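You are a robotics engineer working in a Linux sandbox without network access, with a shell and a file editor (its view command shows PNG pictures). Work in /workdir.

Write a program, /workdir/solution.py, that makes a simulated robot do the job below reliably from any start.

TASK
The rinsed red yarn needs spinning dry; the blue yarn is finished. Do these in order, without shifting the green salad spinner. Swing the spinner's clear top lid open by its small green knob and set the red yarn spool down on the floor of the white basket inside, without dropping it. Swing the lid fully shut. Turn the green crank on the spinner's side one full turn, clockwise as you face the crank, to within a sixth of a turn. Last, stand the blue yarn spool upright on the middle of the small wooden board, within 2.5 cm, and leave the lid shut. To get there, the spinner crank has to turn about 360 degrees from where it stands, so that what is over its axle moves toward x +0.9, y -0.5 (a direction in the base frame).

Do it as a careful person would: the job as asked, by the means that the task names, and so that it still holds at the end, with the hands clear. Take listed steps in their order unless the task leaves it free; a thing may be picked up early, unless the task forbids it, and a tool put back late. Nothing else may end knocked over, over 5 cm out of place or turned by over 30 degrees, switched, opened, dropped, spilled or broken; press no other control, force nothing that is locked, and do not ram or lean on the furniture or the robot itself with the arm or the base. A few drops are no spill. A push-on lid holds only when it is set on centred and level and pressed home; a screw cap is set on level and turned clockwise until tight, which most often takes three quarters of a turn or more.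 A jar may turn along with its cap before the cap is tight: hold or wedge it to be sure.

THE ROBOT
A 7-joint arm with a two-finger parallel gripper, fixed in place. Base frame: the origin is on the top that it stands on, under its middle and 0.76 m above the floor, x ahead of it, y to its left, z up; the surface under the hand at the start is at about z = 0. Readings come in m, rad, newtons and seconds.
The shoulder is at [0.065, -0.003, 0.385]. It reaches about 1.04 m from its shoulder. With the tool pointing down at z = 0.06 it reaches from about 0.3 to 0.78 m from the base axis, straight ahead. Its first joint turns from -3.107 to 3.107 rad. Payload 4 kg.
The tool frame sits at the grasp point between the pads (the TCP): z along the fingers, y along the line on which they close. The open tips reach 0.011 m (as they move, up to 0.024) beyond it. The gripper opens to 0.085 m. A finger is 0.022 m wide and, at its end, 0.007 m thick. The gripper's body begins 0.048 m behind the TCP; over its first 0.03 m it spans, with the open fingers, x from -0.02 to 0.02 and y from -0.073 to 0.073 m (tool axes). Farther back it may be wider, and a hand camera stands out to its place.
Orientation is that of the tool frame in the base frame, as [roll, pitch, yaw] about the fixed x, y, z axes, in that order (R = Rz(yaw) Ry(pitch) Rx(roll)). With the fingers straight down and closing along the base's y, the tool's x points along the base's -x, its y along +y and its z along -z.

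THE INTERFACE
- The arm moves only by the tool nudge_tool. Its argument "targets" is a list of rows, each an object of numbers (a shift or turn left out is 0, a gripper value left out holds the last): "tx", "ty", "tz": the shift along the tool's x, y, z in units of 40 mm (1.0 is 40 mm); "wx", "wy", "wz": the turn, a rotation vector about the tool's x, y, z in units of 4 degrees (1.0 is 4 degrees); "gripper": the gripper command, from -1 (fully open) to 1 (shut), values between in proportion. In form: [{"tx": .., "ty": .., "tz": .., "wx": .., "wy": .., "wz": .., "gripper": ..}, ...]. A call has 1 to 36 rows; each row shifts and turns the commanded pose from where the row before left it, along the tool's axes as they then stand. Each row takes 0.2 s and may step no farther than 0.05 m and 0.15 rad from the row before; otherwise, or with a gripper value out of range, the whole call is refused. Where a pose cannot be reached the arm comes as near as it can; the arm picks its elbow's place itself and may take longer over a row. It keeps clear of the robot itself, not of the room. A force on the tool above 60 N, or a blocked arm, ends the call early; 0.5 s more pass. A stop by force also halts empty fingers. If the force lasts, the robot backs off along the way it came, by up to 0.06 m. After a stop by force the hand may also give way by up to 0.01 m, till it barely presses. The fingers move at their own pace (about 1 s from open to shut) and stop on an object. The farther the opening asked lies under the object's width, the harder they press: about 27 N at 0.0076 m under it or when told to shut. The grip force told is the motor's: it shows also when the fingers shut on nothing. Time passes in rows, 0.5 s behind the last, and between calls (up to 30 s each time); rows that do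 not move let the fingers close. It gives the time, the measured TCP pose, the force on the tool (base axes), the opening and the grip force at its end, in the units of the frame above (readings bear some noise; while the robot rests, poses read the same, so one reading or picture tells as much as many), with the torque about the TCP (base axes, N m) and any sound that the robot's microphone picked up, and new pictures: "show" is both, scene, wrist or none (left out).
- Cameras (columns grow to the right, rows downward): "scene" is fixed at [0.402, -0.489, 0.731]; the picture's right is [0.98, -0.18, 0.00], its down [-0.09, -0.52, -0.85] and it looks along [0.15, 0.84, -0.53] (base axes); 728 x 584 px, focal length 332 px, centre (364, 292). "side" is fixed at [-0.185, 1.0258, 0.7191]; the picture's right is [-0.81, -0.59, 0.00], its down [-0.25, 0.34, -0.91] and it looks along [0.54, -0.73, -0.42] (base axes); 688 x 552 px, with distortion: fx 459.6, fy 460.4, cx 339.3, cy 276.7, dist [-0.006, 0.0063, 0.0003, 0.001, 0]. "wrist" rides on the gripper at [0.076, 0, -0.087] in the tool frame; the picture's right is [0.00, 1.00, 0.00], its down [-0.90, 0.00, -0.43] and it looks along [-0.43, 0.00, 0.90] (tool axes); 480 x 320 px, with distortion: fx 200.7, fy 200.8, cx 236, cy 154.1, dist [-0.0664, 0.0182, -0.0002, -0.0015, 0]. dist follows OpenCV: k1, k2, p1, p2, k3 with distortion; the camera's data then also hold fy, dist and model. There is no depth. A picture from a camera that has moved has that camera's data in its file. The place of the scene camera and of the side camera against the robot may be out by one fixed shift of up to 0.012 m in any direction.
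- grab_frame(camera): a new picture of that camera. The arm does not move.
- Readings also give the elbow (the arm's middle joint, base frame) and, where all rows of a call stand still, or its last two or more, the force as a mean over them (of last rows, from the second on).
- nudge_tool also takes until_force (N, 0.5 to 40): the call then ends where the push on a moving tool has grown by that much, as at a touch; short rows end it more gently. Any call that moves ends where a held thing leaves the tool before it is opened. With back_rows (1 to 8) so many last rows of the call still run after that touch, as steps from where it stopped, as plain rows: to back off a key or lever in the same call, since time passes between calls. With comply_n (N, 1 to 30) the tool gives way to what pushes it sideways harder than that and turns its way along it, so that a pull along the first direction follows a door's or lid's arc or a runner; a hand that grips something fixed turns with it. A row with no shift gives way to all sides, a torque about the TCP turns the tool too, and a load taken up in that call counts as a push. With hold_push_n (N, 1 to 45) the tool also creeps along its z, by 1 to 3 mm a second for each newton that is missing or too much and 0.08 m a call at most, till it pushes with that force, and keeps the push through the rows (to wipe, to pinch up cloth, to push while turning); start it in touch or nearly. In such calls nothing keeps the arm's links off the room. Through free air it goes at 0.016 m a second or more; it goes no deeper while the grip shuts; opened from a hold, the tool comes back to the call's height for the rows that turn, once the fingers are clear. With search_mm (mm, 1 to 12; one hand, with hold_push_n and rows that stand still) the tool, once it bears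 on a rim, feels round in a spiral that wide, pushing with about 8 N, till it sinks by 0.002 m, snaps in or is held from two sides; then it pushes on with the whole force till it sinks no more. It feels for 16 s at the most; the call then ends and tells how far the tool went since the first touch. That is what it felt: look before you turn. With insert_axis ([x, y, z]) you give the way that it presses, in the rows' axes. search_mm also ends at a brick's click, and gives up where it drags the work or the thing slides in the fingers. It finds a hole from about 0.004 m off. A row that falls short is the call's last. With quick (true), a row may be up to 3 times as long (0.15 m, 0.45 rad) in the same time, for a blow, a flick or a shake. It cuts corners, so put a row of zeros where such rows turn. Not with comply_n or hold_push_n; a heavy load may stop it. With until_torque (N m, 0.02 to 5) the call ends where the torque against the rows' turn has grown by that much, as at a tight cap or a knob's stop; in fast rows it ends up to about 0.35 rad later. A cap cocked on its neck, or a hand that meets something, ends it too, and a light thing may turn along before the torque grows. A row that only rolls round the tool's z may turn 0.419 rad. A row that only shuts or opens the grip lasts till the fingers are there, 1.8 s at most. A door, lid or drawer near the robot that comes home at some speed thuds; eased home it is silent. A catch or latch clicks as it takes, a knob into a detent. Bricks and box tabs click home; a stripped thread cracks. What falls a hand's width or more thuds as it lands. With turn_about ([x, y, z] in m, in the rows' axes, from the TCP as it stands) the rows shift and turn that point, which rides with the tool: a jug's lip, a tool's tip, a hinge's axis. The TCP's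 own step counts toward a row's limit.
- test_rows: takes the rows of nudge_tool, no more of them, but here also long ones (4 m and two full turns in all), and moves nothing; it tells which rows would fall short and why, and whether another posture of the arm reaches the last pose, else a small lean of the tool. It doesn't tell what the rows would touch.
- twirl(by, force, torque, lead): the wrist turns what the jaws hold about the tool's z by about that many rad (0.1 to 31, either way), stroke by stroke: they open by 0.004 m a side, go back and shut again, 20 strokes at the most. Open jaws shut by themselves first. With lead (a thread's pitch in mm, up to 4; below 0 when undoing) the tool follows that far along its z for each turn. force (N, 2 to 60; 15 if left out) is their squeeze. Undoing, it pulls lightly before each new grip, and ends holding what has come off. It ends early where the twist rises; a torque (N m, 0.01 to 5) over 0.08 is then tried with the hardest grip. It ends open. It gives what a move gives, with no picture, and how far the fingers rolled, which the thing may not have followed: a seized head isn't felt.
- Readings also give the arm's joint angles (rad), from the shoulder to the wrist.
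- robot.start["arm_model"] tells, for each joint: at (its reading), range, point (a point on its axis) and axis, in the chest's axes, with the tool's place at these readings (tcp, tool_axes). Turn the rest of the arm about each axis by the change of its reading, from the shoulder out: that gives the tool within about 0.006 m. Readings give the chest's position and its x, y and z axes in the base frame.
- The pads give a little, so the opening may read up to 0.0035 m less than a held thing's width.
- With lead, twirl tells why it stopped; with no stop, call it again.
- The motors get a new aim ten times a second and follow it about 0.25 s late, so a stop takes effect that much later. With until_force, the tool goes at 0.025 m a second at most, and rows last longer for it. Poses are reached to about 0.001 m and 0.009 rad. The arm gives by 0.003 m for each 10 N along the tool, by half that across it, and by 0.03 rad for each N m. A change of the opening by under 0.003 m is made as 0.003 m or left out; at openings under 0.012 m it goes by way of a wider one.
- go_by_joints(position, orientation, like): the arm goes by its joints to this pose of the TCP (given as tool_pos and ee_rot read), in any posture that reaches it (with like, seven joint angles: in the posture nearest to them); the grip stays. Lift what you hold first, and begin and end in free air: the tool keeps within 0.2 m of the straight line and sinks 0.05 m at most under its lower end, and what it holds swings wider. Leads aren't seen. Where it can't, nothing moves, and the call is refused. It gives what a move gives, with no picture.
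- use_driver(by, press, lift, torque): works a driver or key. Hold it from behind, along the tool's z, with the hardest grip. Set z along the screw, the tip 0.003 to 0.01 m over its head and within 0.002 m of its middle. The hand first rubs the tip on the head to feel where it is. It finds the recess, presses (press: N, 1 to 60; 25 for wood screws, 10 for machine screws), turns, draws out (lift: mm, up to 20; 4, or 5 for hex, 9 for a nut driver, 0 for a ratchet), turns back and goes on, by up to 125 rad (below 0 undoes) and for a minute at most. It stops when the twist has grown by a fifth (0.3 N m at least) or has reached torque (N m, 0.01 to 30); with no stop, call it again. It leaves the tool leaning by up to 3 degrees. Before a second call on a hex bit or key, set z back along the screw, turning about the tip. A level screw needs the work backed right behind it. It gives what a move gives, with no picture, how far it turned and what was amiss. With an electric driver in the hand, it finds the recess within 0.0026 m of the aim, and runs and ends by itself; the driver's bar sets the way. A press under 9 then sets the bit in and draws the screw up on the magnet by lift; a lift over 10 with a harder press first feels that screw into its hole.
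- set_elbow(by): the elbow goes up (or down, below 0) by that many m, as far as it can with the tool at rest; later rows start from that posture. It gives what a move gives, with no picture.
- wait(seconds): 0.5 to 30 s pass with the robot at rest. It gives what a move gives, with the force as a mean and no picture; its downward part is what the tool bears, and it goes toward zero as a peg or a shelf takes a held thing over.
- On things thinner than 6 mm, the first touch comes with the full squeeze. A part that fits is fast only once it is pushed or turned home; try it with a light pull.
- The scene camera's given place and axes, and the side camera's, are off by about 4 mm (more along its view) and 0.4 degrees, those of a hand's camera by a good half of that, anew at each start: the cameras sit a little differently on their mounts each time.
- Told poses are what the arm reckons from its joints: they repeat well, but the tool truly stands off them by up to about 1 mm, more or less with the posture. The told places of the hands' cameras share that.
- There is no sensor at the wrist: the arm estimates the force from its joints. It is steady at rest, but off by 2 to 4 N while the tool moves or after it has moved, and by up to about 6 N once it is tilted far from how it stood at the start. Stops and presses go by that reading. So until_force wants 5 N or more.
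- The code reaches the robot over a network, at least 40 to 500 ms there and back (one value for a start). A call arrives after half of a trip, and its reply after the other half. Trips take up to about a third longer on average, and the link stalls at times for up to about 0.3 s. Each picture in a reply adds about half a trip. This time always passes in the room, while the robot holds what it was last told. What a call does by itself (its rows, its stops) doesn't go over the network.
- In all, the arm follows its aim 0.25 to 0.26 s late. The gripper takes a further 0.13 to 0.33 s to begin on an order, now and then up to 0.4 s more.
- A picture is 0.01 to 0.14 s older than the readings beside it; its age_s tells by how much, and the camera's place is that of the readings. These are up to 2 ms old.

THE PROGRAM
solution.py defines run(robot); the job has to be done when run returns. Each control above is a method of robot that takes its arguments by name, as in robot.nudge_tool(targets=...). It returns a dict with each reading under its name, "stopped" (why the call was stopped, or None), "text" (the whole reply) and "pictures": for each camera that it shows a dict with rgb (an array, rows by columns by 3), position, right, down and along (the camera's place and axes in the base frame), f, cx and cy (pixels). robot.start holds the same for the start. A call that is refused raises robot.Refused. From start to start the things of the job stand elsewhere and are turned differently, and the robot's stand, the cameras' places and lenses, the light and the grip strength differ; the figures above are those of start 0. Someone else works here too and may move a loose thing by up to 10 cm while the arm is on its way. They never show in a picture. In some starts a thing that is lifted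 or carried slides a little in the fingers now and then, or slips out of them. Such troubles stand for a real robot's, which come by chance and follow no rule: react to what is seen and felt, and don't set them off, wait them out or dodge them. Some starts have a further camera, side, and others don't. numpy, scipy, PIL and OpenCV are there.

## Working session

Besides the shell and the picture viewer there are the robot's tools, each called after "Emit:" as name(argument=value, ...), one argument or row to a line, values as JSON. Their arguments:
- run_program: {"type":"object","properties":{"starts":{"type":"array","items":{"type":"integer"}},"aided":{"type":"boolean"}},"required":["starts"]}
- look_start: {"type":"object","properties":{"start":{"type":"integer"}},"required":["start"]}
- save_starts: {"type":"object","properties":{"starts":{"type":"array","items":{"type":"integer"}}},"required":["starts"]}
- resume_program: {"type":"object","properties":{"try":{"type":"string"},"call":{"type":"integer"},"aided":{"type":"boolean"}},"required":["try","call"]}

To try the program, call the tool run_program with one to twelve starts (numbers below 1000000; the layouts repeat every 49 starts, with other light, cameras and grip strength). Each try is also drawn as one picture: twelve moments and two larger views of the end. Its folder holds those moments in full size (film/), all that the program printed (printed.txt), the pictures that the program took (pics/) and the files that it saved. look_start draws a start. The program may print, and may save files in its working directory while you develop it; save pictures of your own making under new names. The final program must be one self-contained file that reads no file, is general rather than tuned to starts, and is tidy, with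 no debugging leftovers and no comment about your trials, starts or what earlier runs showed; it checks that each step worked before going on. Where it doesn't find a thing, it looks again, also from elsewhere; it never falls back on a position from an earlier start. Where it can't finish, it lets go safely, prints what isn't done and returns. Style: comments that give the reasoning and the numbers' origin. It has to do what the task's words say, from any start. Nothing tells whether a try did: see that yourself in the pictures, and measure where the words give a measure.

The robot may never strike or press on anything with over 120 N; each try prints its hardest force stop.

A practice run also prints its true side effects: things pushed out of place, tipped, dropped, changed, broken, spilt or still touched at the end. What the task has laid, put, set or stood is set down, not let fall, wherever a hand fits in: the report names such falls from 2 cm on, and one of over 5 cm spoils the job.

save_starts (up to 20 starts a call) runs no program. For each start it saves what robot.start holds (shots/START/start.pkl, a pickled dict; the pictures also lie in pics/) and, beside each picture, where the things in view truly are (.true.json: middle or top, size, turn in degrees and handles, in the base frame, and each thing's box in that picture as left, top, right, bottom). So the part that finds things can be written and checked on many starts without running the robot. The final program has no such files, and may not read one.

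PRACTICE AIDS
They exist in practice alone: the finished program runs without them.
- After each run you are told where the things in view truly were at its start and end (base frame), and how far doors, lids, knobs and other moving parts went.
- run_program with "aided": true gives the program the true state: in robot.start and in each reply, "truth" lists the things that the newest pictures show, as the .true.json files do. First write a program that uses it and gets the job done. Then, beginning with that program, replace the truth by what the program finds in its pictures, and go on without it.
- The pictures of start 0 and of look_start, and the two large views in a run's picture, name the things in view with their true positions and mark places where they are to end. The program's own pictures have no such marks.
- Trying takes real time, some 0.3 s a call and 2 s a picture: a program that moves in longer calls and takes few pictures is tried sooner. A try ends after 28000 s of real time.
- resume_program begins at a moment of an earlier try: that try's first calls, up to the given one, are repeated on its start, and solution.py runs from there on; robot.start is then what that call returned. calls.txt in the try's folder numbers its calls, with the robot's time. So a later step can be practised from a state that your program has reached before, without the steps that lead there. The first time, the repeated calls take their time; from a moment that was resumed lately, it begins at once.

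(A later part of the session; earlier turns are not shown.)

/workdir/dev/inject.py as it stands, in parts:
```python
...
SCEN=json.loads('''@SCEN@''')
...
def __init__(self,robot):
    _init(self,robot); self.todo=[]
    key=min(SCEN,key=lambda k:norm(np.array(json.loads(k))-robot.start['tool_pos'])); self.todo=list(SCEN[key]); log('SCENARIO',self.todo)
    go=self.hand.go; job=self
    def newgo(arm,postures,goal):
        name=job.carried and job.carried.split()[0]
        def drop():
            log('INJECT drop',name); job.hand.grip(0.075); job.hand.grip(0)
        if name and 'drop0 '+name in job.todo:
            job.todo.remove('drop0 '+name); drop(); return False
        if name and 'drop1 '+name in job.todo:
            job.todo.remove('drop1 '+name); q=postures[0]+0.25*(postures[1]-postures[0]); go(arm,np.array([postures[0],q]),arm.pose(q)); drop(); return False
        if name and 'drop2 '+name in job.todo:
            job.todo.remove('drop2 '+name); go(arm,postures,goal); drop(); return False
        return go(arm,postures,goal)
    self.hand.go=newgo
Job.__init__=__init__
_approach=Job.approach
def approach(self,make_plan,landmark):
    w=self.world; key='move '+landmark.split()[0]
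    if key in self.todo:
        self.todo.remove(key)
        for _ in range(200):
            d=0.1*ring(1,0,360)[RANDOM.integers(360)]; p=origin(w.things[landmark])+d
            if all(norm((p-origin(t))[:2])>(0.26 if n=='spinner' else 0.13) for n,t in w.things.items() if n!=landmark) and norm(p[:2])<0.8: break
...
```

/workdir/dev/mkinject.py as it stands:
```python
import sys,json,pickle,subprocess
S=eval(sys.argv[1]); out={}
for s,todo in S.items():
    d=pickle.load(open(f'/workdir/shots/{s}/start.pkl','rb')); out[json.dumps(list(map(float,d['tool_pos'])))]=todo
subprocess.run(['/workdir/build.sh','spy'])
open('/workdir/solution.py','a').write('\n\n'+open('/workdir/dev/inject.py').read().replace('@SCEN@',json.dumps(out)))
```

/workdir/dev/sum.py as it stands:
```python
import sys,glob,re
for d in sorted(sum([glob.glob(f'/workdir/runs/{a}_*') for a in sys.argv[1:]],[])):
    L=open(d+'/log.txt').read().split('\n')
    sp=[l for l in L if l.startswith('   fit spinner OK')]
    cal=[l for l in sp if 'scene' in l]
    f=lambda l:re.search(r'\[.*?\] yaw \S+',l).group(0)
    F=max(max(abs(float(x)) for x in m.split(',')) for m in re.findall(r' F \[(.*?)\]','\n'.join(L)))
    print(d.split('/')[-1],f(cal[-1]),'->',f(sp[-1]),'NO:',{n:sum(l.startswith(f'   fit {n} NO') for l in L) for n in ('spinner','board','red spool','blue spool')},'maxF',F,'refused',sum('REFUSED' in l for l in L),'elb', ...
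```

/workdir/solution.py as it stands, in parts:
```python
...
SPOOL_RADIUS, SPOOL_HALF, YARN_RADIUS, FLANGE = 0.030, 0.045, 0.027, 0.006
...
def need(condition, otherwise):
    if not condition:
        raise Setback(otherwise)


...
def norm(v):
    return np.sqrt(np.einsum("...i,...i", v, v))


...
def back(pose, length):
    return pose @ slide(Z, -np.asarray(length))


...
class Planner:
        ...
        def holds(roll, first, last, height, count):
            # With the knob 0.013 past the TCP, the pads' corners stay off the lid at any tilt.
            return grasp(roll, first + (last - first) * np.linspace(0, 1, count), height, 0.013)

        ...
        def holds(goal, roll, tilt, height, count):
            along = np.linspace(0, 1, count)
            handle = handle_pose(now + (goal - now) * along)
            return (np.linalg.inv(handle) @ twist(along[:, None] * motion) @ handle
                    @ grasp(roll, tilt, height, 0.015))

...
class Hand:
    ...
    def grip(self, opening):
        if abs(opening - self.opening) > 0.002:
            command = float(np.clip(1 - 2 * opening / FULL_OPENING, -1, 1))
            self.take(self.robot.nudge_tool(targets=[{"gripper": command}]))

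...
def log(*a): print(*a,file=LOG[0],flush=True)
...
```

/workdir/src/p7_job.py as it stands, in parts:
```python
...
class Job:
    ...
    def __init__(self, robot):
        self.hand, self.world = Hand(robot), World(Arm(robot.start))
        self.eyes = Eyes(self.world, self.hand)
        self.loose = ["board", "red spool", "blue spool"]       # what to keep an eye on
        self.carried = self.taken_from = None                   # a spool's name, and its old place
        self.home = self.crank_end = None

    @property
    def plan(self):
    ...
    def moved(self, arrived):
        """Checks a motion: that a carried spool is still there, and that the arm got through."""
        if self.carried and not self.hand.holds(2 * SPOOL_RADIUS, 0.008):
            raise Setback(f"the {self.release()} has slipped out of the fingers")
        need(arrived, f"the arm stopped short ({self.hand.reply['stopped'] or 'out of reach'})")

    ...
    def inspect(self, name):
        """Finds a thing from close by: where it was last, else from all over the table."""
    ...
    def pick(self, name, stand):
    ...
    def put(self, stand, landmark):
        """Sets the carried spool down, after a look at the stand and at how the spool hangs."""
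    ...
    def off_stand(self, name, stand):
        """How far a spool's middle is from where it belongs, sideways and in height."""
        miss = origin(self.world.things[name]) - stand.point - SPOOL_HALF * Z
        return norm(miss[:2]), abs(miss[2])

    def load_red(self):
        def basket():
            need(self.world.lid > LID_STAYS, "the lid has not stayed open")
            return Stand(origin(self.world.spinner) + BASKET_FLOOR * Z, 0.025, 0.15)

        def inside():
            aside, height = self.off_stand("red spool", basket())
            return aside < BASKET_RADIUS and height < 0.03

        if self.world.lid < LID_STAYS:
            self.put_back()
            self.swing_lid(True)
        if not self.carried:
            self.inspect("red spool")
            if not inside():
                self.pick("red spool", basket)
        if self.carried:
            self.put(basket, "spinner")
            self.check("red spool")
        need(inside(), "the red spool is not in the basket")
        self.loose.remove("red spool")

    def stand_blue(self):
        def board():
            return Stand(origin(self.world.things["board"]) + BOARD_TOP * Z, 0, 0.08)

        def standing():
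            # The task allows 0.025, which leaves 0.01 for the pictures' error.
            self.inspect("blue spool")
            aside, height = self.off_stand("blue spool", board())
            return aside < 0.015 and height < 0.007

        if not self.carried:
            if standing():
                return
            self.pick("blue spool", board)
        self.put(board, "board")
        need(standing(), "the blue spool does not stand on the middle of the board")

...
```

```bash
cd /workdir && python dev/sum.py 019; for s in 25 26 28 29 30 33; do echo "== $s"; awk '/INJECT/{c=26} c>0{print; c--}' runs/019_start$s/log.txt | grep -E 'INJECT|fit (red|blue|board)|pick|put' | grep -v -E 'fit board OK .* d [0-5]\.' | cut -c1-150 | awk 'NR<=34'; done
```

```text
019_start25 [ 0.4646  0.6431 -0.0009] yaw -160.8 -> [ 0.4671  0.6438 -0.0009] yaw -161.5 NO: {'spinner': 0, 'board': 0, 'red spool': 1, 'blue spool': 1} maxF 6.8 refused 0 elb 0.018 lookouts 0 cpu 77.9
019_start26 [0.6567 0.2933 0.0002] yaw -176.9 -> [0.6581 0.292  0.0002] yaw -176.9 NO: {'spinner': 0, 'board': 0, 'red spool': 1, 'blue spool': 1} maxF 10.5 refused 1 elb 0.021 lookouts 0 cpu 71.2
019_start28 [ 0.5223  0.0623 -0.001 ] yaw -42.9 -> [ 0.5224  0.0614 -0.001 ] yaw -43.5 NO: {'spinner': 0, 'board': 1, 'red spool': 1, 'blue spool': 0} maxF 5.8 refused 0 elb 0.008 lookouts 0 cpu 68.0
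019_start29 [ 0.339   0.3937 -0.0012] yaw -61.1 -> [ 0.3394  0.3928 -0.0012] yaw -60.7 NO: {'spinner': 0, 'board': 0, 'red spool': 1, 'blue spool': 1} maxF 5.4 refused 3 elb 0.011 lookouts 0 cpu 66.5
019_start30 [ 0.4114  0.1227 -0.0008] yaw 37.2 -> [ 0.4122  0.122  -0.0008] yaw 36.7 NO: {'spinner': 0, 'board': 1, 'red spool': 1, 'blue spool': 1} maxF 6.2 refused 1 elb 0.011 lookouts 0 cpu 70.3
019_start33 [ 0.3061  0.2037 -0.0005] yaw 105.8 -> [ 0.3063  0.2047 -0.0005] yaw 105.6 NO: {'spinner': 2, 'board': 0, 'red spool': 0, 'blue spool': 2} maxF 9.8 refused 0 elb 0.014 lookouts 0 cpu 71.4
== 25
INJECT drop red
61 load_red/put/approach/approach/travel nudge 1 t 131.9 [0.5309, 0.3947, 0.1485] F [-1.4, 1.1, -1.2] op 0.0752 0.1 q [0.668, 0.92, 0.246, 1.356, -0.6
62 load_red/put/approach/approach/travel nudge 1 t 133.9 [0.5309, 0.3947, 0.1484] F [-1.4, 1.1, -1.2] op 0.0 33.1 q [0.668, 0.92, 0.246, 1.356, -0.682
63 load_red/put/approach/approach/travel/moved/release nudge 1 t 135.9 [0.5309, 0.3947, 0.1484] F [-1.5, 1.0, -1.1] op 0.0851 0.0 q [0.668, 0.92, 0.24
   fit red spool NO 3 [0.5399 0.3857 0.0441] yaw -77.0 tilt 0 d 13.6  to 7/77 fo 0/15 ya 0/67 
   fit red spool OK 3 [0.457  0.4124 0.0291] yaw 175.4 tilt 90 d 3.9  to 18/18 fo 61/61 ya 72/77 
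   fit blue spool OK 3 [0.363  0.3235 0.0441] yaw -65.6 tilt 0 d 0.8  to 70/70 fo 13/13 ya 49/71 
68 load_red/pick/approach/approach/travel go_by 0 t 149.5 [0.4247, 0.35, 0.3325] F [-1.9, 0.3, -0.4] op 0.0851 0.1 q [0.456, 0.569, 0.112, 1.545, -0.7
69 load_red/pick/approach/approach/travel go_by 0 t 151.5 [0.2703, 0.3768, 0.3747] F [-2.9, 0.4, -1.1] op 0.0851 0.0 q [0.78, 0.332, 0.183, 1.751, -0.
70 load_red/pick/approach/approach/travel go_by 0 t 153.7 [0.0777, 0.5542, 0.4454] F [-3.1, 0.2, -0.5] op 0.0851 0.0 q [0.953, 0.295, -0.311, 1.714, -
71 load_red/pick/approach/approach/travel go_by 0 t 156.1 [0.1355, 0.505, 0.2512] F [-0.6, 2.0, -0.9] op 0.0851 0.1 q [1.173, 0.593, -0.122, 1.616, -0
72 load_red/pick/approach/approach/travel go_by 0 t 158.3 [0.2381, 0.4428, 0.1218] F [0.6, 1.7, 0.0] op 0.0851 0.0 q [1.379, 0.895, 0.051, 1.515, 0.26
73 load_red/pick/approach/approach/travel go_by 0 t 160.7 [0.3495, 0.4521, 0.0897] F [3.2, -1.3, 0.5] op 0.0851 0.1 q [1.578, 1.197, 0.209, 1.407, 0.8
   fit red spool OK 3 [0.4572 0.4128 0.0291] yaw 167.4 tilt 90 d 0.4  to 52/66 fo 44/44 ya 46/60 
   fit blue spool OK 3 [0.3645 0.3231 0.0441] yaw -65.6 tilt 0 d 1.5  to 69/102 fo 42/42 ya 67/127 
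77 load_red/pick nudge 11 t 166.9 [0.4247, 0.4202, 0.031] F [1.9, -2.7, 1.1] op 0.0851 0.1 q [1.47, 1.307, 0.267, 1.424, 0.902, 0.892, 0.92] elb 0.002
78 load_red/pick nudge 1 t 168.8 [0.4238, 0.4207, 0.0314] F [2.2, -1.6, 2.3] op 0.0584 40.5 q [1.471, 1.307, 0.267, 1.424, 0.902, 0.894, 0.92] elb 0.0
79 load_red/pick nudge 7 t 170.8 [0.4241, 0.4205, 0.1113] F [2.1, -1.1, 0.3] op 0.0584 40.4 q [1.464, 1.138, 0.253, 1.497, 0.902, 0.96, 1.009] elb 0.0
80 load_red/put/approach/approach/travel go_by 0 t 174.7 [0.2561, 0.5489, 0.2211] F [0.3, -3.1, -1.2] op 0.0584 40.4 q [1.374, 0.855, -0.248, 1.344, 0
81 load_red/put/approach/approach/travel go_by 0 t 177.7 [0.0798, 0.5811, 0.4363] F [0.2, 0.1, -0.5] op 0.0584 40.4 q [1.299, 0.564, -0.719, 1.196, 0.
82 load_red/put/approach/approach/travel go_by 0 t 180.2 [0.2743, 0.6471, 0.3741] F [-0.4, -1.3, -0.2] op 0.0584 40.1 q [1.243, 0.738, -0.342, 1.011, 
INJECT move blue spool [0.0819 0.0574 0.    ]
199 stand_blue/pick/approach/approach/travel go_by 0 t 397.7 [0.4207, 0.271, 0.2176] F [-0.7, 1.4, 0.2] op 0.0849 0.2 q [0.85, 0.656, -0.035, 1.66, 0.
200 stand_blue/pick/approach/approach/travel go_by 0 t 400.8 [0.4439, 0.3848, 0.1725] F [1.2, 0.3, -0.2] op 0.0849 0.0 q [0.852, 0.798, 0.086, 1.45, -
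   fit board OK 3 [ 0.6779  0.1562 -0.0009] yaw 94.5 tilt 0 d 6.3  bo 141/141 
   fit blue spool NO 3 [0.445  0.3817 0.0441] yaw -65.6 tilt 0 d 0.0  to 0/102 fo 0/21 ya 0/64 
   fit blue spool OK 3 [0.3647 0.3239 0.0441] yaw -117.6 tilt 0 d 8.5  to 107/108 fo 27/30 ya 39/77 
204 stand_blue/pick/approach/approach/travel go_by 0 t 406.6 [0.3641, 0.3344, 0.1727] F [0.6, 0.4, 0.8] op 0.0849 0.0 q [0.92, 0.674, 0.068, 1.731, 0.
   fit blue spool OK 3 [0.3643 0.3236 0.0441] yaw -117.6 tilt 0 d 0.5  to 98/103 fo 18/20 ya 41/61 
208 stand_blue/pick nudge 11 t 412.7 [0.3642, 0.324, 0.0732] F [1.9, -0.5, 0.0] op 0.0849 0.0 q [0.911, 0.86, 0.068, 1.796, 0.044, 0.559, -2.403] elb 
209 stand_blue/pick nudge 1 t 414.7 [0.364, 0.3239, 0.0735] F [0.2, 1.1, 0.5] op 0.0591 40.3 q [0.911, 0.859, 0.07, 1.798, 0.04, 0.557, -2.407] elb 0.
210 stand_blue/pick nudge 7 t 416.9 [0.3653, 0.3231, 0.1532] F [0.2, 0.2, -2.3] op 0.0591 40.5 q [0.892, 0.696, 0.051, 1.773, 0.056, 0.744, -2.396] el
INJECT slide
211 stand_blue/put/approach/approach/travel go_by 0 t 419.8 [0.5362, 0.2788, 0.1529] F [-0.2, -0.1, -0.9] op 0.0591 39.9 q [0.597, 0.85, 0.094, 1.41, 
== 26
INJECT move red spool [-0.0375 -0.0927  0.    ]
56 load_red/pick/approach/approach/travel go_by 0 t 123.0 [0.7579, -0.162, 0.2117] F [0.0, -1.8, 0.2] op 0.0852 0.0 q [-0.464, 1.075, -0.047, 0.845, -
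57 load_red/pick/approach/approach/travel go_by 0 t 125.4 [0.7301, -0.0884, 0.1786] F [-1.5, -1.1, 1.9] op 0.0852 0.0 q [-0.321, 1.07, -0.204, 0.876, 
58 load_red/pick/approach/approach/travel go_by 0 t 127.5 [0.7275, -0.0387, 0.1729] F [-1.2, 0.8, -0.1] op 0.0852 0.2 q [-0.159, 1.072, -0.323, 0.888,
   fit board OK 3 [ 0.7196 -0.2725  0.0002] yaw 67.7 tilt 0 d 6.6  bo 179/207 
   fit red spool NO 3 [ 0.7244 -0.0441  0.0452] yaw -79.7 tilt 0 d 6.4  to 7/105 fo 0/26 ya 0/67 
   fit red spool OK 3 [0.7696 0.0503 0.0452] yaw -95.2 tilt 0 d 9.4  to 44/102 fo 30/31 ya 72/73 
   fit blue spool OK 3 [ 0.3861 -0.0071  0.0452] yaw -110.8 tilt 0 d 0.8  to 44/44 fo 13/13 ya 44/45 
62 load_red/pick/approach/approach/travel go_by 0 t 133.2 [0.84, -0.1931, 0.2368] F [0.0, 0.1, -0.9] op 0.0852 0.1 q [-0.173, 1.136, 0.016, 0.564, 0.1
63 load_red/pick/approach/approach/travel go_by 0 t 136.1 [0.7616, 0.0341, 0.1726] F [0.5, -1.2, 0.4] op 0.0852 0.0 q [-0.003, 1.117, 0.075, 0.75, -0.
   fit red spool OK 3 [0.7697 0.0505 0.0452] yaw -95.2 tilt 0 d 0.2  to 75/102 fo 7/8 ya 41/41 
   fit blue spool OK 3 [ 0.3862 -0.0066  0.0452] yaw -110.8 tilt 0 d 0.6  to 44/44 fo 11/13 ya 45/49 
67 load_red/pick nudge 11 t 142.8 [0.7696, 0.0493, 0.0752] F [-0.9, 0.1, 2.3] op 0.0852 0.2 q [0.014, 1.264, 0.059, 0.742, -0.251, 1.073, 1.253] elb 0
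68 load_red/pick nudge 1 t 144.8 [0.7696, 0.0493, 0.0757] F [-0.8, 0.0, 2.2] op 0.0593 33.3 q [0.014, 1.262, 0.058, 0.742, -0.251, 1.075, 1.253] elb 0
69 load_red/pick nudge 7 t 146.9 [0.7693, 0.0495, 0.1551] F [-0.8, 0.2, 0.7] op 0.0593 33.6 q [0.014, 1.161, 0.058, 0.712, -0.234, 1.204, 1.223] elb 0
INJECT slide
70 load_red/put/approach/approach/travel go_by 0 t 149.3 [0.7855, -0.0064, 0.1862] F [-0.1, 0.1, 0.4] op 0.0593 33.4 q [-0.016, 1.115, 0.136, 0.71, -0
71 load_red/put/approach/approach/travel go_by 0 t 152.3 [0.8291, -0.0234, 0.7878] F [3.5, -1.9, 1.6] op 0.0593 33.3 q [-0.124, 0.529, 0.101, 0.55, -0
72 load_red/put/approach/approach/travel go_by 0 t 156.6 [0.8299, 0.2756, 0.4981] F [1.1, -0.6, 0.7] op 0.0593 32.9 q [0.471, 0.881, 0.188, 0.424, 0.0
73 load_red/put/approach/approach/travel go_by 0 t 158.6 [0.6527, 0.2928, 0.3357] F [-0.1, -1.3, -0.1] op 0.0593 33.4 q [0.475, 0.923, 0.026, 0.627, 0
   fit red spool OK 3 [0.65   0.2919 0.3045] yaw 176.4 tilt 8 d 11.8  to 56/56 fo 27/27 ya 20/25 
   fit board OK 3 [ 0.7236 -0.2682  0.0002] yaw 67.9 tilt 0 d 9.2  bo 145/166 
   fit blue spool OK 3 [ 0.3818 -0.0232  0.0452] yaw -110.8 tilt 0 d 17.2  to 54/54 fo 16/16 ya 59/64 
77 load_red/put/approach/approach/travel go_by 0 t 164.1 [0.6571, 0.2942, 0.3445] F [-0.9, -0.5, -0.5] op 0.0593 33.0 q [0.531, 0.892, 0.0, 0.677, 0.1
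   fit red spool OK 3 [0.6582 0.2933 0.3141] yaw 143.2 tilt 1 d 1.2  to 54/55 fo 30/30 ya 15/24 
   fit blue spool OK 3 [ 0.3832 -0.0229  0.0452] yaw -110.8 tilt 0 d 1.4  to 76/78 fo 24/25 ya 49/75 
81 load_red/put nudge 14 t 172.0 [0.6572, 0.2923, 0.2193] F [0.7, 0.2, -2.4] op 0.0593 33.3 q [0.539, 0.955, 0.017, 0.951, 0.168, 1.164, -1.239] elb 0
82 load_red/put nudge 19 t 175.8 [0.6567, 0.2933, 0.1951] F [0.6, -0.2, 2.1] op 0.0593 33.1 q [0.543, 0.984, 0.021, 0.972, 0.169, 1.121, -1.244] elb 0
83 load_red/put/release nudge 1 t 177.3 [0.6567, 0.2933, 0.1951] F [0.9, 0.1, 1.4] op 0.0847 0.0 q [0.543, 0.984, 0.021, 0.972, 0.169, 1.121, -1.244] 
84 load_red/put nudge 7 t 179.4 [0.6419, 0.3036, 0.2941] F [0.0, -0.4, 1.0] op 0.0852 0.2 q [0.569, 0.881, 0.024, 0.864, 0.157, 1.333, -1.229] elb 0.0
   fit red spool OK 3 [0.6579 0.2921 0.1642] yaw 143.1 tilt 0 d 0.0  to 63/67 fo 1/1 ya 0/0 
   fit blue spool OK 3 [ 0.3812 -0.024   0.0452] yaw -110.8 tilt 0 d 2.3  to 60/62 fo 24/25 ya 75/83 
INJECT drop blue
200 stand_blue/put/approach/approach/travel nudge 1 t 412.6 [0.4871, -0.0712, 0.1461] F [-1.4, 1.0, 1.2] op 0.0756 0.0 q [-0.3, 0.723, 0.016, 1.787, -
== 28
INJECT drop red
59 load_red/put/approach/approach/travel nudge 1 t 128.9 [0.3933, 0.3078, 0.2014] F [0.5, -1.7, -3.2] op 0.0756 0.1 q [0.815, 0.628, 0.155, 1.703, -0.
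60 load_red/put/approach/approach/travel nudge 1 t 131.0 [0.3932, 0.3078, 0.2013] F [0.4, -1.6, -3.4] op 0.0 32.9 q [0.815, 0.628, 0.155, 1.703, -0.16
61 load_red/put/approach/approach/travel/moved/release nudge 1 t 132.9 [0.3932, 0.3078, 0.2012] F [0.3, -1.6, -3.4] op 0.0853 0.0 q [0.815, 0.628, 0.1
   fit board OK 3 [ 0.5438  0.6136 -0.001 ] yaw 98.1 tilt 0 d 7.1  bo 179/183 
   fit red spool NO 3 [0.3866 0.3034 0.044 ] yaw -61.8 tilt 0 d 6.8  to 1/77 fo 0/15 ya 0/56 
   fit red spool OK 3 [0.3829 0.1851 0.029 ] yaw 91.5 tilt 90 d 4.9  to 50/55 fo 8/9 ya 49/54 
   fit blue spool OK 3 [0.7015 0.1656 0.044 ] yaw 159.3 tilt 0 d 3.1  to 40/56 fo 8/8 ya 37/56 
67 load_red/pick/approach/approach/travel go_by 0 t 142.2 [0.3772, 0.3583, 0.2315] F [-0.8, -1.4, -1.5] op 0.0853 0.1 q [0.976, 0.953, -0.284, 1.175, 
68 load_red/pick/approach/approach/travel go_by 0 t 144.1 [0.3916, 0.2964, 0.0903] F [-2.6, -0.2, -0.5] op 0.0853 0.0 q [0.843, 1.382, -0.408, 0.937, 
   fit board OK 3 [ 0.539   0.6094 -0.001 ] yaw 97.8 tilt 0 d 6.4  bo 131/141 
   fit red spool OK 3 [0.3818 0.1826 0.029 ] yaw 84.7 tilt 90 d 2.7  to 85/93 fo 13/13 ya 33/48 
   fit blue spool OK 3 [0.704  0.1687 0.044 ] yaw 159.3 tilt 0 d 4.0  to 31/39 fo 14/17 ya 38/54 
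72 load_red/pick nudge 12 t 150.4 [0.3842, 0.2139, 0.0305] F [-1.5, 0.5, -0.7] op 0.0853 0.1 q [0.744, 1.379, -0.368, 1.243, 0.752, 1.557, 0.049] elb 
73 load_red/pick nudge 1 t 152.5 [0.3843, 0.2144, 0.0308] F [-1.4, 0.6, -0.6] op 0.059 43.5 q [0.744, 1.379, -0.368, 1.243, 0.752, 1.557, 0.049] elb 0
74 load_red/pick nudge 7 t 154.5 [0.3852, 0.2137, 0.1104] F [-1.0, -1.7, -1.6] op 0.059 44.3 q [0.723, 1.227, -0.4, 1.314, 0.723, 1.646, 0.073] elb 0.
75 load_red/put/approach/approach/travel go_by 0 t 158.3 [0.38, 0.3165, 0.2306] F [-0.4, -1.7, -0.4] op 0.059 43.8 q [0.595, 0.913, -0.454, 1.21, 0.32
76 load_red/put/approach/approach/travel go_by 0 t 161.0 [0.3736, 0.4113, 0.4224] F [0.0, -1.3, -1.7] op 0.059 43.7 q [0.449, 0.602, -0.536, 1.11, -0.
77 load_red/put/approach/approach/travel go_by 0 t 163.8 [0.4664, 0.1201, 0.5951] F [0.5, -1.5, -2.6] op 0.059 43.6 q [-0.063, 0.18, 0.03, 1.182, -0.5
78 load_red/put/approach/approach/travel go_by 0 t 165.7 [0.5203, 0.079, 0.3447] F [1.2, -1.5, -1.4] op 0.059 43.9 q [-0.19, 0.635, -0.017, 1.367, -0.
   fit red spool OK 3 [0.5226 0.0787 0.3176] yaw -69.1 tilt 4 d 5.9  to 55/67 fo 0/0 ya 16/16 
INJECT move board [-0.053  -0.0848  0.    ]
196 stand_blue/put/approach/approach/travel go_by 0 t 381.2 [0.6425, 0.3499, 0.1806] F [0.1, -1.8, -0.6] op 0.0587 43.1 q [0.407, 1.213, -0.483, 0.572
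197 stand_blue/put/approach/approach/travel go_by 0 t 384.7 [0.5489, 0.5129, 0.2293] F [-1.1, -0.3, -1.4] op 0.0587 43.7 q [0.592, 1.126, -0.387, 0.62
198 stand_blue/put/approach/approach/travel go_by 0 t 387.8 [0.4887, 0.5196, 0.1655] F [1.1, -0.5, -1.1] op 0.0587 43.0 q [0.726, 1.138, -0.138, 0.752
   fit blue spool OK 3 [0.4873 0.5227 0.1358] yaw 142.2 tilt 1 d 2.8  to 59/77 fo 17/17 ya 69/84 
   fit board NO 3 [ 0.4881  0.5201 -0.001 ] yaw 98.2 tilt 0 d 0.0  bo 0/195 
   fit board OK 3 [ 0.5423  0.6121 -0.001 ] yaw 97.6 tilt 0 d 7.5  bo 220/224 
202 stand_blue/put/approach/approach/travel go_by 0 t 394.0 [0.5401, 0.6094, 0.1658] F [0.2, -1.5, -0.3] op 0.0587 43.6 q [0.874, 1.241, 0.103, 0.506,
   fit blue spool OK 3 [0.5425 0.6137 0.1352] yaw 83.7 tilt 1 d 1.7  to 66/84 fo 12/15 ya 65/85 
206 stand_blue/put nudge 7 t 398.5 [0.5414, 0.6083, 0.1116] F [-1.0, -0.7, -0.3] op 0.0587 43.9 q [0.86, 1.307, 0.087, 0.532, -0.258, 1.101, -2.433] e
207 stand_blue/put nudge 19 t 402.8 [0.5414, 0.6089, 0.0853] F [-0.1, -1.3, -1.7] op 0.0587 43.7 q [0.864, 1.337, 0.087, 0.55, -0.262, 1.049, -2.426] 
208 stand_blue/put/release nudge 1 t 404.2 [0.5414, 0.609, 0.0852] F [0.0, -0.9, -0.7] op 0.0853 0.2 q [0.862, 1.349, 0.089, 0.52, -0.262, 1.075, -2.4
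209 stand_blue/put nudge 7 t 406.9 [0.5382, 0.5843, 0.1808] F [0.7, -0.2, -1.4] op 0.0853 0.1 q [0.846, 1.155, 0.091, 0.651, -0.257, 1.141, -2.416] el
== 29
INJECT drop red
66 load_red/put/approach/approach/travel nudge 1 t 165.3 [0.3394, 0.3982, 0.3408] F [-1.3, 1.3, 1.1] op 0.0748 0.0 q [0.946, 0.443, 0.084, 1.508, -0.1
67 load_red/put/approach/approach/travel nudge 1 t 167.5 [0.3393, 0.3982, 0.3406] F [-1.4, 1.3, 1.0] op 0.0 17.3 q [0.946, 0.443, 0.084, 1.508, -0.154
68 load_red/put/approach/approach/travel/moved/release nudge 1 t 169.8 [0.3394, 0.3983, 0.3405] F [-1.4, 1.2, 1.1] op 0.0852 0.0 q [0.946, 0.443, 0.08
   fit red spool NO 3 [0.3431 0.4028 0.1628] yaw -60.0 tilt 0 d 5.9  to 5/53 fo 0/6 ya 2/18 
   fit red spool OK 3 [0.3283 0.3672 0.1478] yaw -26.6 tilt 90 d 6.4  to 11/11 fo 25/25 ya 35/35 
   fit blue spool OK 3 [0.4439 0.6682 0.0438] yaw 98.7 tilt 0 d 6.4  to 53/53 fo 16/16 ya 35/38 
   fit blue spool OK 3 [0.4439 0.6672 0.0438] yaw 98.7 tilt 0 d 1.0  to 79/79 fo 16/16 ya 44/48 
INJECT drop blue
177 stand_blue/put/approach/approach/travel nudge 1 t 414.2 [-0.0178, 0.7889, 0.1587] F [-1.2, 1.3, 0.5] op 0.0752 0.0 q [1.438, 1.243, -0.337, 0.654,
178 stand_blue/put/approach/approach/travel nudge 1 t 416.2 [-0.0178, 0.7889, 0.1584] F [-1.2, 1.3, 0.5] op 0.0 17.2 q [1.438, 1.243, -0.337, 0.654, -
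179 stand_blue/put/approach/approach/travel/moved/release nudge 1 t 418.5 [-0.0178, 0.7889, 0.1584] F [-1.2, 1.3, 0.5] op 0.0852 0.1 q [1.438, 1.243, 
   fit board OK 3 [-0.0201  0.7837 -0.0012] yaw 178.0 tilt 0 d 6.4  bo 153/155 
   fit blue spool NO 3 [-0.0075  0.7853  0.0558] yaw 137.2 tilt 0 d 12.3  to 12/58 fo 0/0 ya 0/65 
   fit blue spool OK 3 [0.0431 0.9528 0.0288] yaw 56.6 tilt 90 d 4.5  to 21/21 fo 46/46 ya 61/66 
184 stand_blue/pick/approach/approach/travel go_by 0 t 430.5 [0.1236, 0.7123, 0.182] F [0.0, 1.1, 1.3] op 0.0852 0.1 q [1.332, 1.1, -0.367, 0.815, 0.3
185 stand_blue/pick/approach/approach/travel go_by 0 t 433.2 [0.1573, 0.7366, 0.1224] F [0.3, 0.3, -0.1] op 0.0852 0.2 q [1.412, 1.204, -0.443, 0.887,
186 stand_blue/pick/approach/approach/travel go_by 0 t 436.0 [0.1225, 0.7983, 0.0999] F [1.3, 0.4, 0.1] op 0.0852 0.1 q [1.492, 1.311, -0.522, 0.948, 
187 stand_blue/pick/approach/approach/travel go_by 0 t 438.8 [-0.0028, 0.8502, 0.0882] F [0.5, -0.4, -1.7] op 0.0852 0.0 q [1.56, 1.421, -0.625, 1.023
   fit blue spool OK 3 [0.0424 0.9523 0.0288] yaw 54.6 tilt 90 d 0.9  to 43/46 fo 61/66 ya 92/96 
191 stand_blue/pick nudge 12 t 446.4 [0.0246, 0.9261, 0.0312] F [-0.4, 0.3, 1.9] op 0.0852 0.1 q [1.644, 1.705, -0.689, 0.38, 1.859, 0.623, -1.894] el
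192 stand_blue/pick nudge 1 t 448.6 [0.0254, 0.9259, 0.0311] F [-0.8, -0.4, 1.0] op 0.0584 22.1 q [1.639, 1.7, -0.684, 0.391, 1.861, 0.618, -1.902] el
193 stand_blue/pick nudge 7 t 451.7 [0.0238, 0.9277, 0.1106] F [-0.4, -0.5, -1.7] op 0.0584 21.5 q [1.6, 1.548, -0.719, 0.534, 1.838, 0.7, -1.876] elb
194 stand_blue/put/approach/approach/travel go_by 0 t 456.1 [0.2945, 0.913, 0.456] F [-0.3, 0.4, -1.7] op 0.0584 22.0 q [1.407, 1.154, -0.45, 0.353, 1
195 stand_blue/put/approach/approach/travel go_by 0 t 458.5 [0.1954, 0.8844, 0.2971] F [-1.0, 0.2, -0.3] op 0.0584 21.6 q [1.381, 1.185, -0.469, 0.489
196 stand_blue/put/approach/approach/travel go_by 0 t 461.3 [0.0812, 0.8293, 0.199] F [-2.0, 1.0, -1.0] op 0.0584 21.4 q [1.384, 1.203, -0.337, 0.62, 
197 stand_blue/put/approach/approach/travel go_by 0 t 464.6 [-0.0201, 0.7821, 0.1672] F [-2.6, 1.0, 0.8] op 0.0584 21.6 q [1.372, 1.223, -0.267, 0.763
   fit blue spool OK 3 [-0.0216  0.785   0.134 ] yaw 146.5 tilt 1 d 2.8  to 44/74 fo 19/23 ya 83/85 
== 30
INJECT move red spool [-0.0985 -0.0174  0.    ]
46 load_red/pick/approach/approach/travel go_by 0 t 110.8 [0.3859, 0.4304, 0.1925] F [0.4, 0.6, 1.1] op 0.0851 0.1 q [1.157, 0.754, 0.12, 1.518, 0.276
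47 load_red/pick/approach/approach/travel go_by 0 t 113.0 [0.3841, 0.4335, 0.1708] F [0.6, -0.6, 0.8] op 0.0851 0.0 q [1.141, 0.792, 0.262, 1.497, -0.
   fit red spool NO 3 [0.3903 0.4286 0.0442] yaw -22.9 tilt 0 d 4.3  to 4/100 fo 0/27 ya 1/68 
   fit red spool OK 3 [0.4934 0.4461 0.0442] yaw 115.3 tilt 0 d 8.8  to 64/67 fo 25/25 ya 79/80 
   fit blue spool OK 3 [0.7651 0.3462 0.0442] yaw 54.6 tilt 0 d 1.6  to 49/63 fo 24/24 ya 73/82 
51 load_red/pick/approach/approach/travel go_by 0 t 120.3 [0.3459, 0.5294, 0.1845] F [0.3, 0.0, 0.3] op 0.0851 0.0 q [1.264, 0.848, 0.403, 1.354, -0.4
52 load_red/pick/approach/approach/travel go_by 0 t 123.9 [0.2934, 0.6329, 0.2154] F [-1.1, 0.4, 0.5] op 0.0851 0.1 q [1.363, 0.894, 0.499, 1.227, -0.
53 load_red/pick/approach/approach/travel go_by 0 t 127.5 [0.4777, 0.4565, 0.171] F [1.2, 0.1, -0.3] op 0.0851 0.0 q [1.306, 1.079, 0.901, 1.166, -0.6
   fit red spool OK 3 [0.4929 0.4452 0.0442] yaw 115.3 tilt 0 d 1.1  to 99/103 fo 15/15 ya 44/44 
   fit blue spool OK 3 [0.7598 0.3488 0.0442] yaw 54.6 tilt 0 d 5.9  to 31/36 fo 17/17 ya 35/35 
57 load_red/pick nudge 12 t 133.7 [0.4928, 0.4458, 0.0736] F [0.6, 0.7, 1.0] op 0.0851 0.1 q [1.264, 1.215, 0.84, 1.206, -0.721, 0.986, -1.054] elb 0.
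58 load_red/pick nudge 1 t 135.8 [0.4925, 0.4461, 0.0737] F [0.9, 0.4, 1.2] op 0.0591 24.2 q [1.264, 1.215, 0.838, 1.208, -0.721, 0.984, -1.052] elb 0
59 load_red/pick nudge 7 t 137.8 [0.4931, 0.4457, 0.1528] F [0.6, -0.2, -2.3] op 0.0591 24.8 q [1.276, 1.107, 0.901, 1.176, -0.667, 1.129, -1.061] elb
60 load_red/put/approach/approach/travel go_by 0 t 140.6 [0.5203, 0.5019, 0.3026] F [-1.3, 0.3, -1.5] op 0.0591 25.1 q [1.189, 0.869, 0.808, 1.068, -0
61 load_red/put/approach/approach/travel go_by 0 t 144.4 [0.5602, 0.4293, 0.4175] F [-0.8, -0.1, -1.1] op 0.0591 25.0 q [0.826, 0.569, 0.333, 1.15, -0
62 load_red/put/approach/approach/travel go_by 0 t 148.1 [0.5533, 0.3659, 0.5797] F [-0.1, -1.9, -0.5] op 0.0591 25.1 q [0.459, 0.258, -0.159, 1.236, 
63 load_red/put/approach/approach/travel go_by 0 t 151.6 [0.4098, 0.1243, 0.3418] F [-0.6, 1.5, 1.1] op 0.0591 24.6 q [0.347, 0.274, 0.187, 1.777, -0.
   fit red spool OK 3 [0.4095 0.1239 0.3121] yaw -50.8 tilt 0 d 1.1  to 59/60 fo 38/40 ya 50/51 
   fit blue spool OK 3 [0.7626 0.3489 0.0442] yaw 54.6 tilt 0 d 2.8  to 78/85 fo 23/23 ya 69/79 
INJECT move board [ 0.0391 -0.0921  0.    ]
INJECT drop blue
173 stand_blue/put/approach/approach/travel nudge 1 t 343.4 [0.7615, 0.3467, 0.1514] F [1.1, -1.4, -0.3] op 0.0756 0.1 q [0.382, 1.229, -0.042, 0.602,
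174 stand_blue/put/approach/approach/travel nudge 1 t 345.2 [0.7615, 0.3467, 0.1513] F [1.1, -1.5, -0.4] op 0.0 20.1 q [0.382, 1.229, -0.042, 0.602, -
175 stand_blue/put/approach/approach/travel/moved/release nudge 1 t 347.4 [0.7615, 0.3467, 0.1512] F [1.0, -1.4, -0.5] op 0.0851 0.0 q [0.382, 1.229, 
   fit board NO 3 [ 0.551   0.5414 -0.0008] yaw -137.0 tilt 0 d 1.8  bo 3/199 
   fit blue spool NO 3 [0.7622 0.3411 0.0442] yaw -125.8 tilt 0 d 6.3  to 16/91 fo 0/24 ya 1/73 
   fit blue spool OK 3 [0.7461 0.4036 0.0292] yaw 102.8 tilt 90 d 3.5  to 39/41 fo 58/61 ya 60/87 
180 stand_blue/pick/approach/approach/travel go_by 0 t 357.7 [0.7449, 0.3033, 0.0957] F [-0.7, -1.1, 2.8] op 0.0851 0.1 q [0.058, 1.386, -0.126, 0.759
   fit blue spool OK 3 [0.7489 0.4051 0.0292] yaw 97.2 tilt 90 d 3.1  to 30/41 fo 77/94 ya 40/76 
184 stand_blue/pick nudge 12 t 363.9 [0.7505, 0.3812, 0.0304] F [-1.3, -3.7, 2.4] op 0.0851 0.0 q [0.18, 1.553, -0.127, 0.574, -0.899, 0.986, -1.037] 
185 stand_blue/pick nudge 1 t 366.0 [0.751, 0.3809, 0.0309] F [-0.9, -1.6, 1.8] op 0.0591 25.5 q [0.178, 1.546, -0.129, 0.588, -0.901, 0.974, -1.035] 
186 stand_blue/pick nudge 7 t 368.0 [0.7507, 0.3814, 0.1105] F [-0.7, 0.4, 0.5] op 0.0591 24.7 q [0.178, 1.388, -0.12, 0.691, -0.876, 1.004, -1.093] e
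187 stand_blue/put/approach/approach/travel go_by 0 t 370.8 [0.7869, 0.3832, 0.1763] F [-1.0, -0.5, 0.7] op 0.0591 25.3 q [0.187, 1.3, -0.087, 0.702, 
== 33
INJECT move spinner [0.0602 0.0799 0.    ]
   fit red spool OK 3 [0.6014 0.0922 0.0445] yaw -14.7 tilt 0 d 3.8  to 24/26 fo 8/8 ya 24/28 
   fit blue spool OK 3 [ 0.5274 -0.1486  0.0445] yaw -156.6 tilt 0 d 1.6  to 38/38 fo 4/5 ya 21/32 
   fit red spool OK 3 [0.6033 0.0929 0.0445] yaw -14.7 tilt 0 d 2.1  to 45/45 fo 8/8 ya 41/41 
   fit blue spool OK 3 [ 0.5242 -0.1474  0.0445] yaw -156.6 tilt 0 d 3.4  to 23/23 fo 4/5 ya 13/23 
   fit board OK 3 [ 0.8277  0.0761 -0.0005] yaw -173.5 tilt 0 d 9.8  bo 146/160 
   fit red spool OK 3 [0.6084 0.0913 0.0445] yaw -14.7 tilt 0 d 5.4  to 66/66 fo 7/7 ya 57/57 
   fit blue spool OK 3 [ 0.5322 -0.1476  0.0445] yaw -156.6 tilt 0 d 8.1  to 62/64 fo 8/8 ya 44/64 
INJECT slide
60 load_red/put/approach/approach/travel go_by 0 t 133.8 [0.5382, 0.2039, 0.3537] F [-0.1, 1.8, 0.2] op 0.0591 30.8 q [0.113, 0.387, -0.234, 1.618, -0
61 load_red/put/approach/approach/travel go_by 0 t 136.1 [0.3087, 0.2037, 0.3341] F [-0.1, 0.4, 0.8] op 0.0591 30.8 q [0.354, 0.164, -0.311, 1.941, -0
   fit red spool OK 3 [0.3128 0.2025 0.3049] yaw -18.6 tilt 8 d 12.0  to 64/67 fo 11/45 ya 66/67 
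   fit board OK 3 [ 0.8191  0.0754 -0.0005] yaw -173.5 tilt 0 d 7.7  bo 139/164 
   fit blue spool OK 3 [ 0.5265 -0.1489  0.0445] yaw -156.6 tilt 0 d 3.1  to 39/45 fo 4/4 ya 31/43 
65 load_red/put/approach/approach/travel go_by 0 t 139.7 [0.2999, 0.2073, 0.3432] F [0.5, -0.2, 0.3] op 0.0591 30.4 q [0.353, 0.18, -0.206, 1.906, -0.
   fit red spool OK 3 [0.3001 0.2074 0.3136] yaw -26.8 tilt 0 d 0.2  to 72/74 fo 13/44 ya 67/68 
   fit blue spool OK 3 [ 0.5287 -0.1473  0.0445] yaw -156.6 tilt 0 d 2.7  to 40/40 fo 6/6 ya 28/39 
69 load_red/put nudge 14 t 147.1 [0.2991, 0.2071, 0.2178] F [-0.1, 0.5, 0.6] op 0.0591 30.8 q [0.358, 0.403, -0.223, 2.115, -0.148, 0.74, 2.22] elb 0.
70 load_red/put nudge 19 t 150.8 [0.2998, 0.2073, 0.1928] F [0.1, -0.7, 2.4] op 0.0591 30.6 q [0.356, 0.469, -0.227, 2.135, -0.143, 0.667, 2.227] elb 
71 load_red/put/release nudge 1 t 152.2 [0.2999, 0.2072, 0.1927] F [0.6, -0.4, 1.5] op 0.0848 0.0 q [0.344, 0.469, -0.234, 2.138, -0.15, 0.661, 2.239]
72 load_red/put nudge 7 t 154.2 [0.319, 0.1965, 0.2909] F [-0.1, 0.2, 1.4] op 0.0848 0.3 q [0.269, 0.288, -0.248, 1.97, -0.145, 1.016, 2.246] elb 0.00
   fit red spool OK 3 [0.2993 0.2081 0.1635] yaw -26.8 tilt 0 d 0.9  to 111/111 fo 3/7 ya 23/23 
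   fit blue spool OK 3 [ 0.5275 -0.1462  0.0445] yaw -156.6 tilt 0 d 1.6  to 39/39 fo 11/11 ya 32/42 
INJECT move blue spool [0.0695 0.0719 0.    ]
179 stand_blue/pick/approach/approach/travel go_by 0 t 344.2 [0.6034, -0.0471, 0.1679] F [0.0, -0.8, 1.6] op 0.0851 0.2 q [0.093, 0.833, 0.07, 1.429, 
   fit board OK 3 [ 0.8273  0.0774 -0.0005] yaw -173.8 tilt 0 d 13.4  bo 170/180 
   fit blue spool NO 3 [ 0.6002 -0.0729  0.0445] yaw -156.6 tilt 0 d 0.0  to 0/106 fo 0/10 ya 0/39 
   fit blue spool OK 3 [ 0.5301 -0.1442  0.0445] yaw 5.1 tilt 0 d 8.2  to 97/108 fo 22/25 ya 31/61 
183 stand_blue/pick/approach/approach/travel go_by 0 t 354.2 [0.5569, -0.1485, 0.1691] F [0.9, -0.6, 0.8] op 0.0851 0.1 q [-0.304, 0.92, -0.054, 1.23,
   fit board OK 3 [ 0.8184  0.0731 -0.0005] yaw -173.4 tilt 0 d 9.9  bo 127/143 
   fit blue spool OK 3 [ 0.5299 -0.1443  0.0445] yaw 5.1 tilt 0 d 0.3  to 100/100 fo 21/31 ya 52/75 
187 stand_blue/pick nudge 12 t 360.4 [0.5294, -0.1446, 0.0727] F [0.3, -1.1, 0.2] op 0.0851 0.0 q [-0.305, 1.025, -0.045, 1.381, 0.082, 1.0, 0.059] el
188 stand_blue/pick nudge 1 t 362.4 [0.5296, -0.1446, 0.0732] F [0.3, -1.2, -0.1] op 0.0588 30.6 q [-0.307, 1.023, -0.045, 1.381, 0.08, 1.0, 0.059] el
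189 stand_blue/pick nudge 7 t 364.4 [0.531, -0.1444, 0.1527] F [0.0, -1.4, 0.0] op 0.0588 30.4 q [-0.307, 0.899, -0.047, 1.349, 0.07, 1.162, 0.063] el
```

View /workdir/runs/019_start29/film.png

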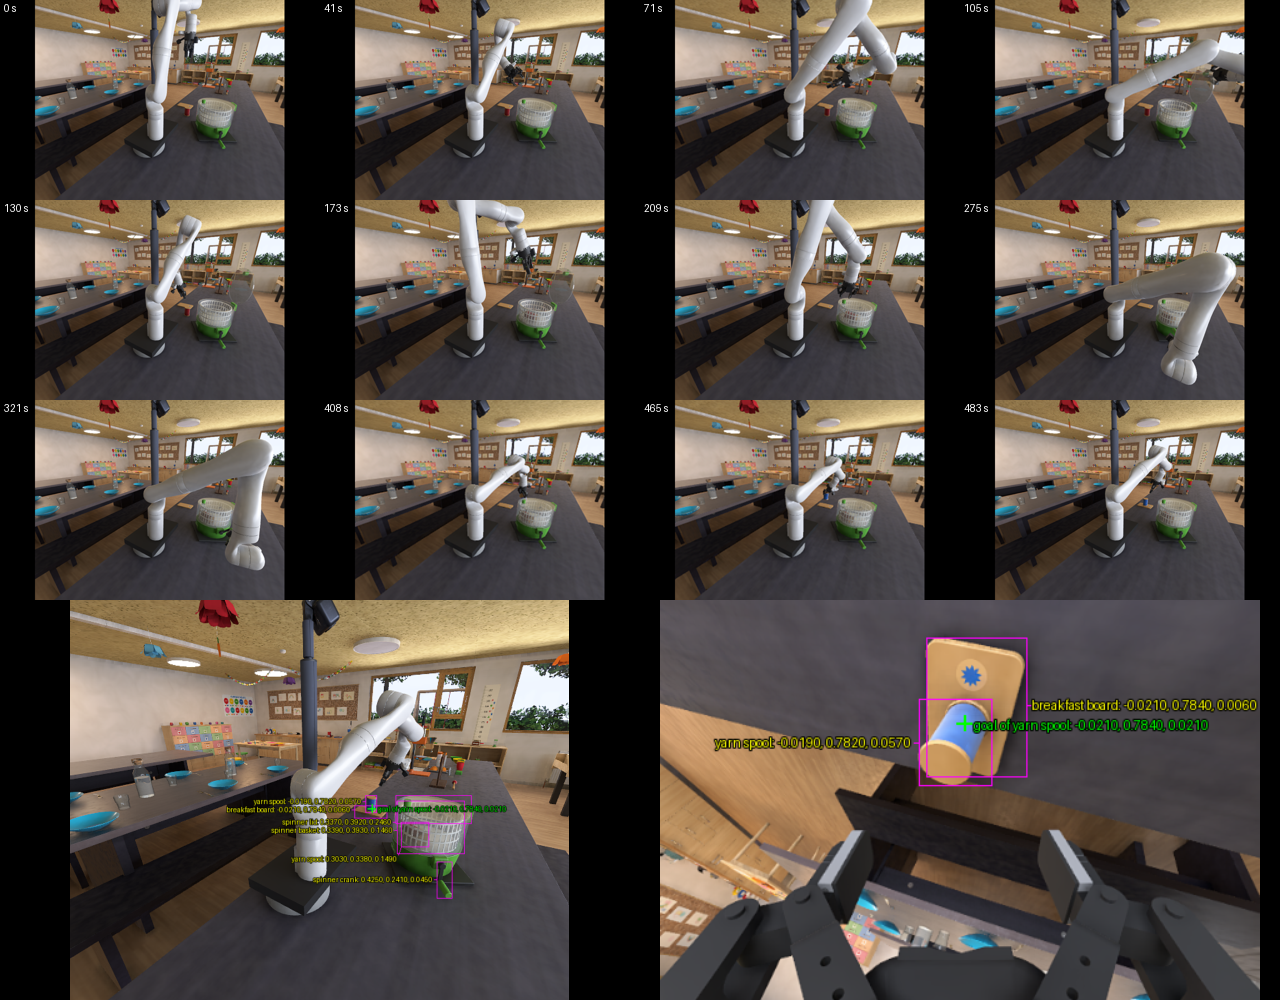

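```bash
cd /workdir && python - <<'E'
p='src/p7_job.py'; s=open(p).read()
s=s.replace('''        self.home = self.crank_end = None

''','''        self.slipped = False
        self.home = self.crank_end = None

''',1)
s=s.replace('''        if self.carried and not self.hand.holds(2 * SPOOL_RADIUS, 0.008):
            raise''','''        if self.carried and not self.hand.holds(2 * SPOOL_RADIUS, 0.008):
            self.slipped = True
            raise''')
s=s.replace('''    def load_red(self):
''','''    def fetch(self, name, stand, in_place):
        """Picks a spool up unless it is in its place; if it fell there, it is tried once more."""
        if not self.carried:
            self.inspect(name)
            fell, self.slipped = self.slipped, False
            if fell or not in_place():
                self.pick(name, stand)

    def load_red(self):
''')
s=s.replace('''        if not self.carried:
            self.inspect("red spool")
            if not inside():
                self.pick("red spool", basket)
        if self.carried:
''','''        self.fetch("red spool", basket, inside)
        if self.carried:
''')
s=s.replace('''            self.inspect("blue spool")
            aside, height = self.off_stand("blue spool", board())
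            return aside < 0.015 and height < 0.007

        if not self.carried:
            if standing():
                return
            self.pick("blue spool", board)
        self.put(board, "board")
        need(''','''            aside, height = self.off_stand("blue spool", board())
            return aside < 0.015 and height < 0.007

        self.fetch("blue spool", board, standing)
        if self.carried:
            self.put(board, "board")
            self.inspect("blue spool")
        need(''')
open(p,'w').write(s)
p='dev/inject.py'; s=open(p).read()
s=s.replace('''    self.hand.go=newgo
''','''    self.hand.go=newgo
    follow=self.hand.follow
    def newfollow(poses,step,*a,**k):
        name=job.carried and job.carried.split()[0]
        if name and step==0.002 and 'drop3 '+name in job.todo:
            job.todo.remove('drop3 '+name); log('INJECT drop',name); job.hand.grip(0.085); follow([back(job.hand.pose,0.06)],0.01); job.hand.grip(0); return False
        return follow(poses,step,*a,**k)
    self.hand.follow=newfollow
''').replace("self.todo=list(SCEN[key]);","self.todo=list(SCEN[key]) if norm(np.array(json.loads(key))-robot.start['tool_pos'])<1e-3 else [];")
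open(p,'w').write(s)
E
sed -n '/def off_stand/,/def let_go/p' src/p7_job.py; python dev/mkinject.py "{34:['drop3 red','drop3 blue']}" && python -m py_compile solution.py
```

```text
    def off_stand(self, name, stand):
        """How far a spool's middle is from where it belongs, sideways and in height."""
        miss = origin(self.world.things[name]) - stand.point - SPOOL_HALF * Z
        return norm(miss[:2]), abs(miss[2])

    def fetch(self, name, stand, in_place):
        """Picks a spool up unless it is in its place; if it fell there, it is tried once more."""
        if not self.carried:
            self.inspect(name)
            fell, self.slipped = self.slipped, False
            if fell or not in_place():
                self.pick(name, stand)

    def load_red(self):
        def basket():
            need(self.world.lid > LID_STAYS, "the lid has not stayed open")
            return Stand(origin(self.world.spinner) + BASKET_FLOOR * Z, 0.025, 0.15)

        def inside():
            aside, height = self.off_stand("red spool", basket())
            return aside < BASKET_RADIUS and height < 0.03

        if self.world.lid < LID_STAYS:
            self.put_back()
            self.swing_lid(True)
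        self.fetch("red spool", basket, inside)
        if self.carried:
            self.put(basket, "spinner")
            self.check("red spool")
        need(inside(), "the red spool is not in the basket")
        self.loose.remove("red spool")

    def stand_blue(self):
        def board():
            return Stand(origin(self.world.things["board"]) + BOARD_TOP * Z, 0, 0.08)

        def standing():
            # The task allows 0.025, which leaves 0.01 for the pictures' error.
            aside, height = self.off_stand("blue spool", board())
            return aside < 0.015 and height < 0.007

        self.fetch("blue spool", board, standing)
        if self.carried:
            self.put(board, "board")
            self.inspect("blue spool")
        need(standing(), "the blue spool does not stand on the middle of the board")

    def let_go(self):
1427 solution.py
```

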